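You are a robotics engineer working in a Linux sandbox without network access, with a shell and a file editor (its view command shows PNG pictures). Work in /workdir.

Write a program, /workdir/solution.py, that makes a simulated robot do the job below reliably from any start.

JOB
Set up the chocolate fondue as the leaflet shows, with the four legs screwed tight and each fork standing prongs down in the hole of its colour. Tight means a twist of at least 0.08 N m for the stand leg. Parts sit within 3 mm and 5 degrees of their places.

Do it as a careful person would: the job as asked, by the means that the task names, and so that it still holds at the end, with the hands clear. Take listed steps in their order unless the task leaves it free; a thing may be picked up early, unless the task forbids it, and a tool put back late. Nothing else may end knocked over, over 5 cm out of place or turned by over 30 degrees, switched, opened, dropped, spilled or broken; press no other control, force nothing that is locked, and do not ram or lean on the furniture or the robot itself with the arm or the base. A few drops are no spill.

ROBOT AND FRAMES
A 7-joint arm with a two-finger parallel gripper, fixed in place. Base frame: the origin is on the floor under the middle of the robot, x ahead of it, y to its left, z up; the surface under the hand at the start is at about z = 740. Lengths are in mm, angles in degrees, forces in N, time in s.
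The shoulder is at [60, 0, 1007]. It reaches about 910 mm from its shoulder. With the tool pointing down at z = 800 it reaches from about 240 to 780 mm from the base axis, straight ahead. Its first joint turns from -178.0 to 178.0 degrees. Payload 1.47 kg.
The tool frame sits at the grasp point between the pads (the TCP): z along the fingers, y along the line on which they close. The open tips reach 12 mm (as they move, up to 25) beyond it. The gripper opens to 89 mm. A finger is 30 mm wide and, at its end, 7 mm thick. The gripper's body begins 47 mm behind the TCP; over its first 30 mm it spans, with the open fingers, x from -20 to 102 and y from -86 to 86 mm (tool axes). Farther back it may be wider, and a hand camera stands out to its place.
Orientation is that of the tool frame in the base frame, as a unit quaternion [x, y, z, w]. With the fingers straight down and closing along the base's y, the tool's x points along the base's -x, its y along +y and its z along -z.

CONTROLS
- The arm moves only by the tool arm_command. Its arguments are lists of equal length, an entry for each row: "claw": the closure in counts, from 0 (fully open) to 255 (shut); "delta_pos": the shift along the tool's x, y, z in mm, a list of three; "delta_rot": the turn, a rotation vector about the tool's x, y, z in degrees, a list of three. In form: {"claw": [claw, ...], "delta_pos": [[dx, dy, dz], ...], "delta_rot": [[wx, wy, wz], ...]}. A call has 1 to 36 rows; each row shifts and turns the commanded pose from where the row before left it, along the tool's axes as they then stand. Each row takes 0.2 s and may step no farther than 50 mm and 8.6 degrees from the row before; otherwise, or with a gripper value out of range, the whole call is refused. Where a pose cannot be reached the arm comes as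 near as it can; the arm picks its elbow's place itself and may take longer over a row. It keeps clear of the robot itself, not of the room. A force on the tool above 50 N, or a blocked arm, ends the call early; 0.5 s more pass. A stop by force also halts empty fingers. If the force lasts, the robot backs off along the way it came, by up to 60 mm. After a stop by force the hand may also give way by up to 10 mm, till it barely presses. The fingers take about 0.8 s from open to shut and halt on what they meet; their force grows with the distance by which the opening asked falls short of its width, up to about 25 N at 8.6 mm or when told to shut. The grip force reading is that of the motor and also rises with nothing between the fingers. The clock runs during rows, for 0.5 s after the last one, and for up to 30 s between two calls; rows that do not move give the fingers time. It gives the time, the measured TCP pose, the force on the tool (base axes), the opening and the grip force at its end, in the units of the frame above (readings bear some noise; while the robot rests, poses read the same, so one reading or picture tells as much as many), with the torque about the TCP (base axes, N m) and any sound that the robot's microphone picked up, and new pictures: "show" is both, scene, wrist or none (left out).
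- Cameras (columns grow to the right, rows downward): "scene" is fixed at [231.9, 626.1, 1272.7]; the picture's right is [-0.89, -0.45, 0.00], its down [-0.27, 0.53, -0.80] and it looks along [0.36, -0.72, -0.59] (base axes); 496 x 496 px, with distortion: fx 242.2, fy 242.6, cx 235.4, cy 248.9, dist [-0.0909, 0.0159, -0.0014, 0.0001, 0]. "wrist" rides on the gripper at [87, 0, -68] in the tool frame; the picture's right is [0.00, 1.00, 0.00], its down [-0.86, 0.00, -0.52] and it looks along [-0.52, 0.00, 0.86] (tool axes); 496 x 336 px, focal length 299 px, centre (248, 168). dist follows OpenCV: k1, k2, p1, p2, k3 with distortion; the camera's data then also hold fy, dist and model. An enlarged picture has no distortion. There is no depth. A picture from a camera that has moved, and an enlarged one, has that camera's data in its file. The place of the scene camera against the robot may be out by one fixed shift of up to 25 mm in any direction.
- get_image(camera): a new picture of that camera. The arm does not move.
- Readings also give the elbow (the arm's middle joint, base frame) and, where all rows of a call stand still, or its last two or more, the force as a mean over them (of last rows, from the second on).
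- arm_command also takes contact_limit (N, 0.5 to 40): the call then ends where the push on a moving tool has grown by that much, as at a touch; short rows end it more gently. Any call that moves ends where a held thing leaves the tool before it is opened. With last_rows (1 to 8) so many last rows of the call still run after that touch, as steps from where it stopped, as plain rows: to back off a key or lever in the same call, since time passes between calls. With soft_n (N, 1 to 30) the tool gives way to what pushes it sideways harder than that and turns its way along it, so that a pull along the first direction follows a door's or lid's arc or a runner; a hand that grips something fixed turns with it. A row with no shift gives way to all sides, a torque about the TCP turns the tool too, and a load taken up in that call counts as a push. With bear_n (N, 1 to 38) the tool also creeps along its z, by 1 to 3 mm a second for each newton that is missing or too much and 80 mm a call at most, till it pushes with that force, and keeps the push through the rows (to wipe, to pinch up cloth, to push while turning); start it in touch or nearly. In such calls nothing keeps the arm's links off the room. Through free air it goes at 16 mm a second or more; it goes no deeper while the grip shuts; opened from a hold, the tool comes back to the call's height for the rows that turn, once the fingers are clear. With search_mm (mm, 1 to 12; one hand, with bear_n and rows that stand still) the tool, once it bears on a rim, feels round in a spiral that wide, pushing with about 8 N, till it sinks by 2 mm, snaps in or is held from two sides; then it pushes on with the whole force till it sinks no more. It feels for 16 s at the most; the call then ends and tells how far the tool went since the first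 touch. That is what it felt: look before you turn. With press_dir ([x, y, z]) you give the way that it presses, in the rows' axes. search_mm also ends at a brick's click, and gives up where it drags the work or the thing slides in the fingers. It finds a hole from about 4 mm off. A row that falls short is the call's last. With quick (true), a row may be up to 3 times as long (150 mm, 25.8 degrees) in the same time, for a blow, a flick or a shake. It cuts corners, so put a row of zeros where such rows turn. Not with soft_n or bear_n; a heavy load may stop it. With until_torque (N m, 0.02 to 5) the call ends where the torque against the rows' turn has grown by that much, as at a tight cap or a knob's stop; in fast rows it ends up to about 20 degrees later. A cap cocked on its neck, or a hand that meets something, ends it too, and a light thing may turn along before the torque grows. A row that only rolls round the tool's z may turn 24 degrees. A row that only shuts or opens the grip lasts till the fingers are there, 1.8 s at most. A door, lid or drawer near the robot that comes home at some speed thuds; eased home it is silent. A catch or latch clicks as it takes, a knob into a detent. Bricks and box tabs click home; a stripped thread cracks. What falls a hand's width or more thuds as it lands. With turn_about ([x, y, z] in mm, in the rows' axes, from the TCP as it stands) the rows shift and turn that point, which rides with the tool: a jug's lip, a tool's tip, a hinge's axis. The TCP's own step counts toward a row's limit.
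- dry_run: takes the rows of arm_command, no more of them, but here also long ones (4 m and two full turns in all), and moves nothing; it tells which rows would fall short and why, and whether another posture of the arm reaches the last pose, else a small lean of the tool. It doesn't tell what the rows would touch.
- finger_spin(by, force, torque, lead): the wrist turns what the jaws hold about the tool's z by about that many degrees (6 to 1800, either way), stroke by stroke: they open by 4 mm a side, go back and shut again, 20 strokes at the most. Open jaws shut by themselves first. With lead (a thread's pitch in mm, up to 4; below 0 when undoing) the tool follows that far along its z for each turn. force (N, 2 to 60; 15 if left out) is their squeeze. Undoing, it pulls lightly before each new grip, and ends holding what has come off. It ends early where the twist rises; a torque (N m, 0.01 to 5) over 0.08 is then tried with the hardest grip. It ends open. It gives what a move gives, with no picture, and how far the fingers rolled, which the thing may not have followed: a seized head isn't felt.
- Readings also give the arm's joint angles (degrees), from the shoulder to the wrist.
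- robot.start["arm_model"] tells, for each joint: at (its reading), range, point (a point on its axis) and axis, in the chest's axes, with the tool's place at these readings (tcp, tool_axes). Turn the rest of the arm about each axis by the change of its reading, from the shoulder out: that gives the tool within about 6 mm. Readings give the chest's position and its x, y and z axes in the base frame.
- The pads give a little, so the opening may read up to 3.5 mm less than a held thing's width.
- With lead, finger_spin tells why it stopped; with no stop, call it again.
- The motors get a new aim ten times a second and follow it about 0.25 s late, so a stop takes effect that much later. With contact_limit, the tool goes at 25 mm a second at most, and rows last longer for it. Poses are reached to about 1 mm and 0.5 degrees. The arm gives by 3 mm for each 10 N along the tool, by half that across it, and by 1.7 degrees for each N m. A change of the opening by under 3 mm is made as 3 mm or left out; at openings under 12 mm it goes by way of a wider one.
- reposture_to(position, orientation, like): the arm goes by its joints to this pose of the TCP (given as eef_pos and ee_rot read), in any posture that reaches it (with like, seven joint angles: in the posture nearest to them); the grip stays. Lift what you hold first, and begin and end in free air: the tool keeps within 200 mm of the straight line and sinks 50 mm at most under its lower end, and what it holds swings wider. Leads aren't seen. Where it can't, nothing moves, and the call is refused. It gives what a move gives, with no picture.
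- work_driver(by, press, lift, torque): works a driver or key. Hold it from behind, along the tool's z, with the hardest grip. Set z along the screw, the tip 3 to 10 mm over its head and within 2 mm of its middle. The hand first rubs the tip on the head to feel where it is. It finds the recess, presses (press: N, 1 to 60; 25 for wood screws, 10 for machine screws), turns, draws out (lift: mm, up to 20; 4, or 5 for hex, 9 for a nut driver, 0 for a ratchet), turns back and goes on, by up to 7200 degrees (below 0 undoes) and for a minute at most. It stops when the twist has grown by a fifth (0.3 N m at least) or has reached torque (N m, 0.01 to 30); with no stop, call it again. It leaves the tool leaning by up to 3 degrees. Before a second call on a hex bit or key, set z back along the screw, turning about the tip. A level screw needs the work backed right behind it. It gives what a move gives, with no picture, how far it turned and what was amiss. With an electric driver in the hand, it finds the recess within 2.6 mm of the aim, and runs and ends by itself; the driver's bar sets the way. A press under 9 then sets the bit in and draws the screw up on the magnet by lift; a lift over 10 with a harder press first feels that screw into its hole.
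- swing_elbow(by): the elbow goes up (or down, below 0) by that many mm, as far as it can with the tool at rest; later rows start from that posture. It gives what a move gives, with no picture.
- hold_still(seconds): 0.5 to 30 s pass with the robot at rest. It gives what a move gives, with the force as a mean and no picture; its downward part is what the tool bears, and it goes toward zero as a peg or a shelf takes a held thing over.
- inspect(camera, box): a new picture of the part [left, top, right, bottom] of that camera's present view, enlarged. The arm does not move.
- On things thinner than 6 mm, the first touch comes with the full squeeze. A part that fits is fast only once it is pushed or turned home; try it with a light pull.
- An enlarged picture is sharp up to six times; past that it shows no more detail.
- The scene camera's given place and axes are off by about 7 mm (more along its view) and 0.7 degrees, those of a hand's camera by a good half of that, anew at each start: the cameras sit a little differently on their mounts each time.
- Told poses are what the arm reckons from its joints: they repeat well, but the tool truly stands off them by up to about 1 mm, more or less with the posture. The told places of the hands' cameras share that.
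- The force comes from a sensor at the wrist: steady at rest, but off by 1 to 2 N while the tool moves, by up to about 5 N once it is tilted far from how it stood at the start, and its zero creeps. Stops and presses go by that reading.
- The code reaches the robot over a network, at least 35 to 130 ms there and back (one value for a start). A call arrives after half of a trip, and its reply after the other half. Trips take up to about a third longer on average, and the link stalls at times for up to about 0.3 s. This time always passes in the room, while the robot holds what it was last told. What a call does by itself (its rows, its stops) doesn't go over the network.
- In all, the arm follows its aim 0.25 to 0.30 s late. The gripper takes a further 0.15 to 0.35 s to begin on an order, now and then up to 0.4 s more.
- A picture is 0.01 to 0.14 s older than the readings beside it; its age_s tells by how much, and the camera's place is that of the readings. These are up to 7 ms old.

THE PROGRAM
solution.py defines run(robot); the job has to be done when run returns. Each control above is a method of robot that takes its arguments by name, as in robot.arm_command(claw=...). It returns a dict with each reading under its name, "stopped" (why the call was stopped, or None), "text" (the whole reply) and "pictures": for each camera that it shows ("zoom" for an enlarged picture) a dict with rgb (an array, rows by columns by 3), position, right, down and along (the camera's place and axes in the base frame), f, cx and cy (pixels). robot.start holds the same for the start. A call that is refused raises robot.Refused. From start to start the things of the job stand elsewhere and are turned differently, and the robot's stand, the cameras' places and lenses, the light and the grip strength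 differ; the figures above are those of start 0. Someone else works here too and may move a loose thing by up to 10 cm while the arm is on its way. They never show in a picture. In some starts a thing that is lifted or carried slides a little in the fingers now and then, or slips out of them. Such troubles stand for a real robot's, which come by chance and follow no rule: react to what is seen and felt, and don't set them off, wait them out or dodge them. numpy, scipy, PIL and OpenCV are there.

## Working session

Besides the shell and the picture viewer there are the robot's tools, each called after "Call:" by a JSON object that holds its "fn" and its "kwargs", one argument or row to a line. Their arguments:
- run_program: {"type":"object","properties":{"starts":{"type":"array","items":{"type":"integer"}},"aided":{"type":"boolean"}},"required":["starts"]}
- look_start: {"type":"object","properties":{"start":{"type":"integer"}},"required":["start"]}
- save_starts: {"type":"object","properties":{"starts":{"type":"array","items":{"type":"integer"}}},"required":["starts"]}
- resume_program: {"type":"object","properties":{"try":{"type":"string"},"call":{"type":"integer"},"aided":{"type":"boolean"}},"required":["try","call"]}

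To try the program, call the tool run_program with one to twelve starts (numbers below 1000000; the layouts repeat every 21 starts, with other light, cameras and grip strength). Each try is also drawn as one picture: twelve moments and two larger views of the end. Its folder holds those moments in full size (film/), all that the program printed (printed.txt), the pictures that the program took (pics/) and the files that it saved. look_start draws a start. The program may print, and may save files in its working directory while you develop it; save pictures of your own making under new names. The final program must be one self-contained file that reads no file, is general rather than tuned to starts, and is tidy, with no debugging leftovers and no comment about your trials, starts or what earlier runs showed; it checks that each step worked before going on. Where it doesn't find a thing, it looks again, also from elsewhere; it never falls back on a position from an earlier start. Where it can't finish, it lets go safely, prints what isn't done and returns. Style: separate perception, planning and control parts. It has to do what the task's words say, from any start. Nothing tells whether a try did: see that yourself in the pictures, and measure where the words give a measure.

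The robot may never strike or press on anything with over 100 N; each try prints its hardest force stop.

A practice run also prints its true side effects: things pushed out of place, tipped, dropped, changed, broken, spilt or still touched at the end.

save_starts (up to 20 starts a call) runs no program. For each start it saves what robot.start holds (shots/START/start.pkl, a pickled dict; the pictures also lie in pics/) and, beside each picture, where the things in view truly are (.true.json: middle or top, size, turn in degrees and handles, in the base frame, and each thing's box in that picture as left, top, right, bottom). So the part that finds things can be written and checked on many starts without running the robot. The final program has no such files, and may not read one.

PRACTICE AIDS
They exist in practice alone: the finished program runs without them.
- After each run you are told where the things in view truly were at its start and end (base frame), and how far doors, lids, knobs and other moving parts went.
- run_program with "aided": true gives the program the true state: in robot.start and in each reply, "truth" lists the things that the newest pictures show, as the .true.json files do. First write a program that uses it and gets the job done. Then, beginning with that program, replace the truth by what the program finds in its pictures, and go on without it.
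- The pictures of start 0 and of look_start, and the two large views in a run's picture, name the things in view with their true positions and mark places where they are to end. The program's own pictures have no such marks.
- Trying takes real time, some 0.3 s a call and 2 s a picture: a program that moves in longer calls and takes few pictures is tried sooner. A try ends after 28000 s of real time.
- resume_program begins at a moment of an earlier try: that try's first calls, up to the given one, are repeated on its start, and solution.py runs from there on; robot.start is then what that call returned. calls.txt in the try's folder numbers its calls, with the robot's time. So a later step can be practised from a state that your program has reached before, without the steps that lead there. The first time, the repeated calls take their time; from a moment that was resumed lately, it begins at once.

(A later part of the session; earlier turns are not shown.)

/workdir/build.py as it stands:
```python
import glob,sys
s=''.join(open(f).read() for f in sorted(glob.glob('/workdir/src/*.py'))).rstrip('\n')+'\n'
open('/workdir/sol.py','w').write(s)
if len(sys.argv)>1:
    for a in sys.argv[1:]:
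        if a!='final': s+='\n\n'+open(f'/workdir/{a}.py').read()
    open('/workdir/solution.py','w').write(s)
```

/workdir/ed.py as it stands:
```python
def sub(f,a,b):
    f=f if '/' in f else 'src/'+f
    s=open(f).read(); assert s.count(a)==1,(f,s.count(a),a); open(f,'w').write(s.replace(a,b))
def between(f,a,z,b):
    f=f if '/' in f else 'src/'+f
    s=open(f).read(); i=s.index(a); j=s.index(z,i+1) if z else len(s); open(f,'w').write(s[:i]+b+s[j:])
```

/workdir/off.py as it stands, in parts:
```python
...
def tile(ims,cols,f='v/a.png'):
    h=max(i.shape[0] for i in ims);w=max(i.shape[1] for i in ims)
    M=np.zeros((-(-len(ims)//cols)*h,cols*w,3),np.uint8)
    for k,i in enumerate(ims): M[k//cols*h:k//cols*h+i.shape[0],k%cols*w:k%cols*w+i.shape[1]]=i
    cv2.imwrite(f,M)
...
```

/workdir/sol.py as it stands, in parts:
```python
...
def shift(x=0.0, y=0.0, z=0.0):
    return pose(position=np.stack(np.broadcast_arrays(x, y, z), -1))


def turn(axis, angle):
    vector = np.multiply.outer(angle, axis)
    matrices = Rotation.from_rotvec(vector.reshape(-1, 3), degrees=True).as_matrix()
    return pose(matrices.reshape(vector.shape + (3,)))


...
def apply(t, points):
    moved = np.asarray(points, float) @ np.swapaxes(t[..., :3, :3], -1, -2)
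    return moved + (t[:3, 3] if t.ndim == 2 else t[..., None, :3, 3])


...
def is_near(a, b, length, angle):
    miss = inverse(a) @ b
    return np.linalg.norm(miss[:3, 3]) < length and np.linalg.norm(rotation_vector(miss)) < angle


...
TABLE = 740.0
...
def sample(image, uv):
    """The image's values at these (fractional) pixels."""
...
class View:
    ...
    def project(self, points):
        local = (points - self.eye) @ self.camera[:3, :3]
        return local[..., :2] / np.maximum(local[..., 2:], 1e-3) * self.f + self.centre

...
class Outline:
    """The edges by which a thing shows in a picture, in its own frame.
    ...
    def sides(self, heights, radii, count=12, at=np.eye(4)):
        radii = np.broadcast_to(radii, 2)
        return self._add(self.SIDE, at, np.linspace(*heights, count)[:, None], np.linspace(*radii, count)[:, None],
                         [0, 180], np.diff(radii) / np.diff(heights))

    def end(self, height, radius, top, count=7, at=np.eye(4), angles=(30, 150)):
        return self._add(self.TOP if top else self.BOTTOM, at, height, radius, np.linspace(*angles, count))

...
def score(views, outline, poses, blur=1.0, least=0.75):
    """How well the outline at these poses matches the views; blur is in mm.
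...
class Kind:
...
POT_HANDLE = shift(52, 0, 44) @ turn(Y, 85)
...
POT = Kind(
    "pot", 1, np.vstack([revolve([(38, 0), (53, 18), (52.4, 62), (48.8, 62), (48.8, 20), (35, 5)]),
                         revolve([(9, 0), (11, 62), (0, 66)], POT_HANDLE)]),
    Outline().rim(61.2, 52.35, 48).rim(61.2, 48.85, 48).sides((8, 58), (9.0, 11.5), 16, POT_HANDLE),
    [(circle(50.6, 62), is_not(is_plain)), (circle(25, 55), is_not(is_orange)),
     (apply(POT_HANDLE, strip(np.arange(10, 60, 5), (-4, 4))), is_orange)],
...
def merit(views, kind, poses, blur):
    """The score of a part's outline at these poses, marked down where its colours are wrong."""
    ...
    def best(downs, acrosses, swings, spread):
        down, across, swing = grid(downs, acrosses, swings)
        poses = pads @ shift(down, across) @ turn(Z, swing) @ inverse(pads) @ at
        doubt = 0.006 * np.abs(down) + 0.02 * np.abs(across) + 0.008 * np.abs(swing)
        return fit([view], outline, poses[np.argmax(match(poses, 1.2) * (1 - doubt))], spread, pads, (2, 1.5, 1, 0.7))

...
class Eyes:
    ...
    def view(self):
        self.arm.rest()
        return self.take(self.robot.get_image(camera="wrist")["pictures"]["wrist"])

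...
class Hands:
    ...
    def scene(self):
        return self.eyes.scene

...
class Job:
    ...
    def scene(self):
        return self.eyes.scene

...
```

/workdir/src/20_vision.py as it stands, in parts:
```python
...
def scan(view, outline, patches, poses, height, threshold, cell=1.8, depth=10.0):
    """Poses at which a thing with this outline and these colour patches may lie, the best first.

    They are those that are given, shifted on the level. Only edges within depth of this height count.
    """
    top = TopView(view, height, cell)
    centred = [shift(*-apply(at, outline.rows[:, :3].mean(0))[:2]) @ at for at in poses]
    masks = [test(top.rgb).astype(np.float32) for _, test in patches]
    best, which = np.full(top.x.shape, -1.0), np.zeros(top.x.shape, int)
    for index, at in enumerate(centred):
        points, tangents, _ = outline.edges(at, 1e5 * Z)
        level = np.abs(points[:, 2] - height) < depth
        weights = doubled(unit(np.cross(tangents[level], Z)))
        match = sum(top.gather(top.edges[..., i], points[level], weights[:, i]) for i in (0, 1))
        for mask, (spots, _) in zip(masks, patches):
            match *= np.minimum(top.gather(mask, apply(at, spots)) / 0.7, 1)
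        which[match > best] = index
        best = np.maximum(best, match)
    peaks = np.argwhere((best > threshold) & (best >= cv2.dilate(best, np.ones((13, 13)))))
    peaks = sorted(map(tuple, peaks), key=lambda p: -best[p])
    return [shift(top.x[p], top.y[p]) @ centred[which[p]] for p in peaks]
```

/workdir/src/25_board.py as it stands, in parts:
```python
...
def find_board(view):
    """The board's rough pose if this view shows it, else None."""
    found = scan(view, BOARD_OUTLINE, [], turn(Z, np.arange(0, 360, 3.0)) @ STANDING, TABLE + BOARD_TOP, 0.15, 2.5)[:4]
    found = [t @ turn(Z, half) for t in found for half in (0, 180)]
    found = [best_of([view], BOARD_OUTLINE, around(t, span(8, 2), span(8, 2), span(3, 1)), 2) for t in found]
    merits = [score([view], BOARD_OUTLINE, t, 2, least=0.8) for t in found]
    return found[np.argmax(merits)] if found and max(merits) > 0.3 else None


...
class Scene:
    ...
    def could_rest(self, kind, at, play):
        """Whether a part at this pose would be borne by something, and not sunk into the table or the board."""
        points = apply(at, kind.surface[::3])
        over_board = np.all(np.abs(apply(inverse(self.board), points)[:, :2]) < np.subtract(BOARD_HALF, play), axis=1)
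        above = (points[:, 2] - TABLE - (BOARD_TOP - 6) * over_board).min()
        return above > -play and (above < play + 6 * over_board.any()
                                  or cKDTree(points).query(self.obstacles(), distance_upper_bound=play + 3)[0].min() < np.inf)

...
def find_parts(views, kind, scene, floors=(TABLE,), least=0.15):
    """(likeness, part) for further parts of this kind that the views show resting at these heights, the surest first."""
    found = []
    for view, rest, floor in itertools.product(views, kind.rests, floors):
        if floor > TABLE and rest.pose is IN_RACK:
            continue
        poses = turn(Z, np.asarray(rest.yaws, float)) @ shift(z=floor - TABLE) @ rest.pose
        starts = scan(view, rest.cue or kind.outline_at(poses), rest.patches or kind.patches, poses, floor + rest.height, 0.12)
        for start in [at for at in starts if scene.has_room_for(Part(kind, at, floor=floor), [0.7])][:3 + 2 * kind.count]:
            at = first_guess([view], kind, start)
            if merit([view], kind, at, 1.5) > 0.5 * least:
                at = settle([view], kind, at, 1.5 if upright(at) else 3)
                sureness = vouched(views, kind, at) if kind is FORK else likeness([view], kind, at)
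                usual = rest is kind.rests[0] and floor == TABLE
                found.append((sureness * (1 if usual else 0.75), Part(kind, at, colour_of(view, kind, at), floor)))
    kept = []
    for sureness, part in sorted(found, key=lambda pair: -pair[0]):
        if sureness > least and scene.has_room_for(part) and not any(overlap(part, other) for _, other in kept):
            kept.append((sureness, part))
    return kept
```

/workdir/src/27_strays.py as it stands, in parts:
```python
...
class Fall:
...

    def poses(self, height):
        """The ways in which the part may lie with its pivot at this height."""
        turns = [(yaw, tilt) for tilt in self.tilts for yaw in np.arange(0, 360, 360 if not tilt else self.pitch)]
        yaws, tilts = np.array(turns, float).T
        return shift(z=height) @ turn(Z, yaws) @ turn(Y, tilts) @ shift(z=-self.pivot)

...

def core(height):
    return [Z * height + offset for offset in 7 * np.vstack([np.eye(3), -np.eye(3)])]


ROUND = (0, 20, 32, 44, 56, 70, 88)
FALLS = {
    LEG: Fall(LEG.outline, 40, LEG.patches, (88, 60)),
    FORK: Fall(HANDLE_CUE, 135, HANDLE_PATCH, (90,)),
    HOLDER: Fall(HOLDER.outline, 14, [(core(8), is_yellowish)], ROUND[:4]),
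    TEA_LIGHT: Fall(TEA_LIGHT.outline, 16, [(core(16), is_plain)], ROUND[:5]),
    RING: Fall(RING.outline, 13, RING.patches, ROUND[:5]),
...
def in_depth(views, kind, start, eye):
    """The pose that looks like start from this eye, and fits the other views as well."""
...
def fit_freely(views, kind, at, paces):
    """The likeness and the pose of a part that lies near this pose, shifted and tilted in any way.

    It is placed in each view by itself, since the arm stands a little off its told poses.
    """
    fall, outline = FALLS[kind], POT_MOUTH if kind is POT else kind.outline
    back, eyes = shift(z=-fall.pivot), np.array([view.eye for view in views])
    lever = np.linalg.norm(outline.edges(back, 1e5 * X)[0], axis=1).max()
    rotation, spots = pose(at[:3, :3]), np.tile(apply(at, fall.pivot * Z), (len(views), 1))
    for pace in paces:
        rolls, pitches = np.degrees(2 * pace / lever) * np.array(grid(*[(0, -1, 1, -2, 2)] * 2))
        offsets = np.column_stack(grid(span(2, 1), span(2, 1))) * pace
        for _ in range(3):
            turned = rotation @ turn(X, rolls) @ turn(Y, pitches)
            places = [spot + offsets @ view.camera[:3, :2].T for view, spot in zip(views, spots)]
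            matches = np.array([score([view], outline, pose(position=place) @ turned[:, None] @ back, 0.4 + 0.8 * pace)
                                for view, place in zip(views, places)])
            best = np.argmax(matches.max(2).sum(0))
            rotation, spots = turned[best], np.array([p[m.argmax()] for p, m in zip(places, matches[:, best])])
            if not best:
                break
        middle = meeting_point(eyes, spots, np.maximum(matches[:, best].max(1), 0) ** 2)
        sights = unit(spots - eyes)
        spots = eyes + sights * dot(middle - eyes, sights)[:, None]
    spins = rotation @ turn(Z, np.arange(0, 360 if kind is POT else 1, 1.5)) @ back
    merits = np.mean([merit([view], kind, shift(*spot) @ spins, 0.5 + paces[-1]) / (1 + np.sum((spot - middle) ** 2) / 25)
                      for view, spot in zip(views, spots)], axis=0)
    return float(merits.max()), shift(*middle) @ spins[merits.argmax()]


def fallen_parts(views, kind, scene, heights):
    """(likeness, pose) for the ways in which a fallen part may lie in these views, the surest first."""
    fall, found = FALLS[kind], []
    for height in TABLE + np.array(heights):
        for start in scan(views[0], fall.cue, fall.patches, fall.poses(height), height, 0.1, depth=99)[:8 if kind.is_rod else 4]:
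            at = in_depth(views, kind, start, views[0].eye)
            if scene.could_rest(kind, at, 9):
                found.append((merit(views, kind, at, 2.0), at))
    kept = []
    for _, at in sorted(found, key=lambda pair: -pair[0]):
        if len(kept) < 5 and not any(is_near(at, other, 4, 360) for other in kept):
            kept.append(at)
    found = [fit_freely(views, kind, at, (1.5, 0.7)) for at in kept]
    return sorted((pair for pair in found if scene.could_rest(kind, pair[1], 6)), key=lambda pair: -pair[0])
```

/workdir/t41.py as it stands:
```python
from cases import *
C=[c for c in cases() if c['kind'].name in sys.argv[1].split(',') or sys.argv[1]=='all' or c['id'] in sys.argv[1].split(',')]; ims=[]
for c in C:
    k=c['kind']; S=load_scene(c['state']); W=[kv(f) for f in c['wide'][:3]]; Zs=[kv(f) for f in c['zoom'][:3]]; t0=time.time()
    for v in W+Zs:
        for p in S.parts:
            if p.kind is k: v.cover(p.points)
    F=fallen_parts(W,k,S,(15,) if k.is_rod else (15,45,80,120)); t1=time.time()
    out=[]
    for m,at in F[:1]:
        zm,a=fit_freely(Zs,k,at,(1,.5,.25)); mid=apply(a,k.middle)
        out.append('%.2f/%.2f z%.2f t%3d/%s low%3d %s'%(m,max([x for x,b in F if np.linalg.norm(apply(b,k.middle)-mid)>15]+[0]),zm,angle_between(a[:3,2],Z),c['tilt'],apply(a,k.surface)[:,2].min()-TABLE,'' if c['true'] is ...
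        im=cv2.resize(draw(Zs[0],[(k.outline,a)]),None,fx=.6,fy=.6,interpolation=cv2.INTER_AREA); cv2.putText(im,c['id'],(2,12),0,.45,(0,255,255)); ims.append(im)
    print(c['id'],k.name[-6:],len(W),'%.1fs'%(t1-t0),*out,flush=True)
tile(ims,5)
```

View /workdir/v/a.png

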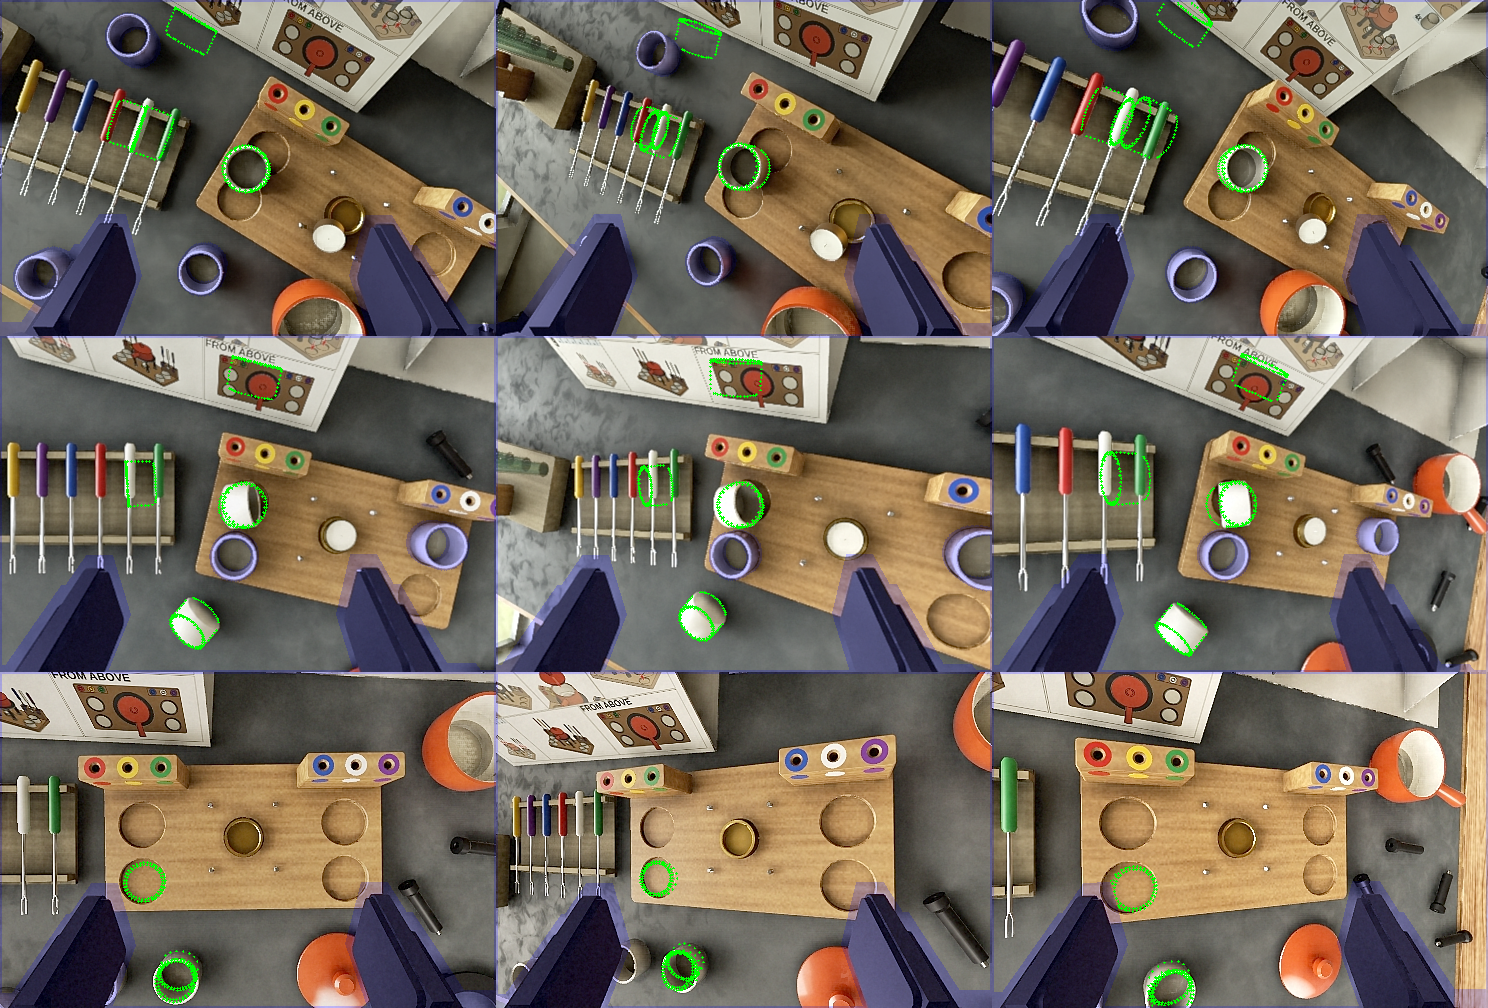

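```bash
cd /workdir && python3 - <<'E'
from ed import *
sub('20_vision.py','return [shift(top.x[p], top.y[p]) @ centred[which[p]] for p in peaks]','return [(best[p], shift(top.x[p], top.y[p]) @ centred[which[p]]) for p in peaks]')
sub('20_vision.py','"""Poses at which a thing with this outline and these colour patches may lie, the best first.\n\n    They are those','"""(match, pose) where a thing with this outline and these colour patches may lie, the best first.\n\n    The poses are those')
sub('25_board.py','for t in found for half in (0, 180)]','for _, t in found for half in (0, 180)]')
sub('25_board.py','[at for at in starts if scene.has','[at for _, at in starts if scene.has')
between('27_strays.py','    def poses(self','def core','''    def poses(self, height, tilt):
        """The ways in which the part may lie at this tilt, with its pivot at this height."""
        yaws = np.arange(0, 360, 360.0 if not tilt else 6.0 if min(self.tilts) else 18.0)
        return shift(z=height) @ turn(Z, yaws) @ turn(Y, tilt) @ shift(z=-self.pivot)


''')
between('27_strays.py','    fall, found = FALLS[kind], []','    kept = []','''    fall, starts, found = FALLS[kind], [], []
    for height, tilt in itertools.product(TABLE + np.array(heights), fall.tilts):
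        starts += scan(views[0], fall.cue, fall.patches, fall.poses(height, tilt), height, 0.1, depth=99)[:8 if kind.is_rod else 2]
    for _, start in sorted(starts, key=lambda pair: -pair[0])[:24]:
        at = in_depth(views, kind, start, views[0].eye)
        if scene.could_rest(kind, at, 9):
            found.append((merit(views, kind, at, 2.0), at))
''')
sub('27_strays.py','is_near(at, other, 4, 360)','is_near(at, other, 5, 360)')
sub('27_strays.py','len(kept) < 5','len(kept) < 4')
E
python3 build.py; python3 t41.py "dish,tea light,tea light holder" & python3 t41.py "pot,lid,ring" > v/o2.txt; wait; cat v/o2.txt
```

```text
129:87 holder 3 4.5s 0.60/0.20 z0.63 t  5/0 low  0 [ 0.9 -1.   2. ]
129:141 holder 3 4.8s 0.64/0.40 z0.74 t  1/0 low  0 [ 0.2 -0.2  0.2]
129:277  light 3 6.0s 0.67/0.00 z0.68 t 24/24 low 22 [ 0.7 -0.1  1.3]
129:873 dish 3 12.1s 0.64/0.14 z0.68 t  0/0 low 21 [ 0.4 -0.3  0.1]
129:964 dish 3 10.1s 0.63/0.17 z0.63 t  3/0 low 14 [-0.4  0.2 -0.1]
129:1025 dish 3 10.0s 0.66/0.16 z0.65 t  9/9 low 15 [-0.4 -0.1 -0.4]
129:1312 dish 3 10.9s 0.20/0.20 z0.00 t106/0 low 25 [143.2 214.2  24.9]
132:89 holder 3 4.9s 0.65/0.07 z0.75 t  0/0 low  0 [-1.5  0.2  0.6]
132:144 holder 3 5.1s 0.54/0.00 z0.62 t 20/13 low 10 [-2.5  0.1 -4.3]
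132:275  light 3 5.7s 0.88/0.01 z0.92 t  0/0 low  0 [-1.1 -0.   0.9]
132:334  light 3 6.0s 0.81/0.01 z0.77 t  4/0 low 19 [-0.4 -0.5 -1.1]
132:423 dish 3 12.3s 0.68/0.00 z0.74 t  3/0 low 14 [-1.5  0.4  0.3]
132:478 dish 3 12.8s 0.66/0.00 z0.75 t  4/0 low 14 [-0.8  0.1  0.4]
132:631 dish 3 13.2s 0.66/0.00 z0.78 t  0/0 low 22 [-0.8 -0.8  0.7]
132:718 dish 3 11.2s 0.43/0.00 z0.38 t 88/90 low  0 [-2.5 -1.1 -0.4]
132:859 dish 3 12.0s 0.67/0.50 z0.77 t  0/0 low 16 [-1.1 -0.3  0.8]
132:1017 dish 3 11.5s 0.58/0.28 z0.84 t 38/38 low  0 [-1.3 -0.1  0.7]
132:1077 dish 3 12.7s 0.48/0.00 z0.00 t 92/73 low  0 [-132.   -94.7  -17. ]
133:545 dish 3 11.5s 0.66/0.00 z0.80 t  0/0 low  0 [-0.5 -0.1 -0.3]
135:88 holder 3 5.0s 0.17/0.00 z0.00 t 19/0 low 14 [-178.9  -69.6    5.5]
135:203 holder 3 5.1s 0.53/0.27 z0.62 t 13/0 low 12 [-0.5 -0.1 -4.6]
135:340  light 3 6.0s 0.78/0.00 z0.78 t  0/0 low  1 [-1.4 -0.9  1.8]
135:399  light 3 6.3s 0.76/0.00 z0.78 t  0/0 low  1 [-1.8 -0.2  2. ]
135:532 dish 3 12.6s 0.48/0.29 z0.56 t  8/0 low 12 [-2.5 -0.7  0.2]
135:592 dish 3 12.6s 0.50/0.21 z0.60 t  6/6 low 16 [-1.5 -0.   0.6]
135:765 dish 3 14.3s 0.57/0.00 z0.59 t 26/25 low 21 [-1.7  0.2  1.3]
135:951 dish 3 10.2s 0.65/0.17 z0.67 t  0/0 low  0 [-1.2 -1.2  0.9]
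135:1074 dish 3 11.7s 0.62/0.00 z0.74 t 40/38 low  0 [-1.5 -0.4  1.1]
135:1183 dish 3 11.9s 0.61/0.00 z0.71 t 35/34 low  0 [-1.6 -0.9  1.5]
136:161 dish 3 11.8s 0.58/0.18 z0.60 t  4/0 low -4 [ 1.  -0.2 -1.8]
127:422 pot 3 12.9s 0.26/0.26 z0.26 t  7/26 low  0 [56.9 -9.   5. ]
128:88 lid 3 8.9s 0.62/0.00 z0.79 t  9/9 low 17 [ 0.1 -0.5  0.9]
128:142 lid 3 8.7s 0.65/0.00 z0.81 t 10/9 low 17 [-0.4 -0.   1.3]
128:203 ring 3 9.5s 0.55/0.00 z0.67 t 11/11 low  1 [0.1 0.1 0.3]
128:293 pot 3 13.7s 0.62/0.62 z0.88 t  0/0 low  0 [-58.2   2.3   0.9]
128:351 pot 3 14.1s 0.61/0.61 z0.83 t  0/0 low  0 [-55.3  12.1   0.8]
129:491 pot 3 13.1s 0.59/0.59 z0.86 t 23/23 low  0 [52.4 23.2 22.7]
131:130 lid 3 11.2s 0.62/0.00 z0.82 t  6/6 low 15 [-0.4 -0.4 -0.2]
131:287 ring 3 11.0s 0.64/0.26 z0.76 t  0/1 low 21 [-0.3 -0.3 -0.4]
131:507 pot 3 13.3s 0.64/0.64 z0.88 t  0/19 low  0 [-53.5  -4.1  -1.2]
131:577 pot 3 14.2s 0.46/0.46 z0.67 t 22/23 low 18 [47.2 38.4 22.8]
132:1197 ring 3 8.6s 0.54/0.12 z0.68 t  0/0 low  0 [-0.5 -0.4  0.5]
132:1254 ring 3 11.1s 0.59/0.18 z0.71 t  0/0 low 21 [-1.2 -0.  -0.1]
134:92 lid 3 11.2s 0.64/0.00 z0.77 t 25/24 low  1 [-0.5  0.6  3. ]
134:227 ring 3 11.4s 0.60/0.00 z0.67 t 30/29 low -1 [0.7 1.3 2.3]
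134:359 pot 3 15.6s 0.53/0.21 z0.68 t 57/57 low 23 [-0.   0.8  4.4]
135:1316 ring 3 11.1s 0.59/0.24 z0.70 t  6/6 low 11 [-1.6 -0.4  0.7]
137:220 ring 3 12.3s 0.73/0.00 z0.79 t  0/0 low 27 [-0.9 -0.8 -2.2]
137:279 pot 3 16.5s 0.25/0.25 z0.52 t 25/26 low 25 [ 26.5 -54.2  21.1]
```

```bash
cd /workdir && python3 - <<'E'
from ed import *
between('27_strays.py','    spins = rotation @','def fallen_parts','''    poses = shift(*spots.T) @ rotation @ back
    if kind is POT:
        spins = turn(Z, np.arange(0, 360, 1.5))
        poses = poses @ spins[np.argmax(sum(handle_match(view, at @ spins) for view, at in zip(views, poses)))]
    sure = [merit([view], kind, at, 0.5 + paces[-1]) for view, at in zip(views, poses)]
    return float(np.mean(sure / (1 + np.sum((spots - middle) ** 2, 1) / 25))), shift(*middle - spots[0]) @ poses[0]


def handle_match(view, poses):
    """How well a view shows the handle of a pot at these poses."""
    spots, test = POT.patches[-1]
    return score([view], POT_GRIP, poses, 1.0, least=1) * test(sample(view.rgb, view.project(apply(poses, spots)))).mean(-1)


''')
sub('27_strays.py','ROUND = (','POT_GRIP = Outline().sides((8, 58), (9.0, 11.5), 16, POT_HANDLE).end(64, 7, True, at=POT_HANDLE)\nROUND = (')
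sub('./t41.py',"tile(ims,5)","tile(ims,5,os.environ.get('O','v/a.png'))")
E
python3 build.py; python3 t41.py "fork,leg" & O=v/b.png python3 t41.py "pot" > v/o2.txt; wait; cat v/o2.txt
```

```text
127:89 fork 3 3.3s 0.15/0.13 z0.00 t122/3 low 42 [ 32.  148.5 -15.3]
127:681 fork 3 2.3s 0.65/0.14 z0.67 t107/107 low  4 [-0.5  1.7 -1. ]
128:404 leg 3 3.9s 0.49/0.13 z0.50 t 91/None low -1 
128:496 leg 3 3.7s 0.36/0.33 z0.00 t 87/None low 11 
128:603 leg 3 3.9s 0.46/0.05 z0.71 t 92/None low  0 
128:779 leg 3 4.4s 0.47/0.30 z0.03 t127/None low-14 
128:1121 leg 3 4.2s 0.39/0.10 z0.55 t 91/None low -1 
128:1243 leg 3 4.8s 0.07/0.06 z0.00 t 44/None low  5 
130:132 fork 3 2.7s 0.19/0.09 z0.44 t 99/98 low  3 [ 3.1  1.5 -2.8]
130:452 fork 3 2.3s 0.43/0.29 z0.46 t 88/90 low  0 [ 0.6 -0.4 -0.8]
130:794 fork 3 2.3s 0.69/0.00 z0.73 t 90/90 low  0 [-0.9 -0.3  0.9]
131:985 leg 3 4.0s 0.16/0.08 z0.00 t 88/None low  9 
131:1212 leg 3 4.5s 0.17/0.00 z0.00 t 85/None low -1 
131:1277 leg 3 3.9s 0.13/0.09 z0.15 t 95/None low  7 
133:121 fork 3 2.5s 0.56/0.26 z0.58 t 90/90 low 18 [  1.1 -76.8   1. ]
133:217 fork 3 2.5s 0.15/0.14 z0.12 t 88/100 low 14 [ -33.5 -145.    -8.2]
133:278 fork 3 2.6s 0.29/0.17 z0.00 t 83/108 low-10 [186.1 -71.1 -36.6]
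133:489 fork 3 2.5s 0.67/0.00 z0.67 t 90/90 low  0 [ 1.1 -0.3  0.5]
133:758 fork 3 2.7s 0.52/0.31 z0.56 t 88/90 low 16 [ 0.8  0.9 -1.3]
133:809 fork 3 2.8s 0.61/0.37 z0.55 t100/99 low  6 [ 0.7 -0.2  1.5]
134:701 leg 3 3.9s 0.18/0.18 z0.17 t 52/None low  1 
134:799 leg 3 4.5s 0.28/0.27 z0.00 t 86/None low  5 
134:999 leg 3 4.5s 0.19/0.07 z0.00 t 83/None low 52 
134:1268 leg 3 3.5s 0.40/0.07 z0.65 t 92/None low  0 
136:292 fork 3 2.0s 0.63/0.08 z0.68 t 91/90 low 16 [0.1 1.6 0.5]
136:471 fork 3 2.5s 0.63/0.12 z0.68 t 90/90 low 18 [-0.3  1.6  1.1]
136:569 fork 3 2.5s 0.53/0.08 z0.60 t108/108 low  6 [0.5 2.8 0.1]
136:738 fork 3 2.3s 0.63/0.33 z0.71 t 90/89 low 22 [0.3 1.1 0.9]
136:796 fork 3 2.7s 0.62/0.26 z0.69 t 87/87 low 18 [-0.4  1.7  0.9]
137:623 leg 3 4.6s 0.41/0.16 z0.60 t 96/None low 18 
137:724 leg 3 4.0s 0.37/0.28 z0.00 t 93/None low 18 
137:960 leg 3 4.9s 0.21/0.08 z0.00 t116/None low -1 
137:1034 leg 3 4.8s 0.33/0.27 z0.55 t 87/None low 16 
137:1098 leg 3 3.4s 0.52/0.22 z0.60 t 93/None low  0 
127:422 pot 3 12.6s 0.24/0.14 z0.17 t  8/26 low  4 [-5.4 -4.1  5.4]
128:293 pot 3 14.2s 0.62/0.00 z0.80 t  0/0 low  0 [ 0.1 -1.   1.3]
128:351 pot 3 13.1s 0.59/0.00 z0.80 t  0/0 low  0 [-0.1 -0.8  0.7]
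129:491 pot 3 13.7s 0.59/0.00 z0.76 t 23/23 low  0 [ 0.3 -0.8  0.4]
131:507 pot 3 12.8s 0.61/0.00 z0.79 t  0/19 low  0 [ -2.2 -12.7  -1.4]
131:577 pot 3 14.8s 0.46/0.23 z0.60 t 22/23 low 18 [ 0.5  0.1 -0.3]
134:359 pot 3 15.0s 0.53/0.21 z0.68 t 57/57 low 23 [-0.   0.8  4.4]
137:279 pot 3 15.6s 0.22/0.00 z0.43 t 25/26 low 25 [-1.8 -0.3  0.2]
```

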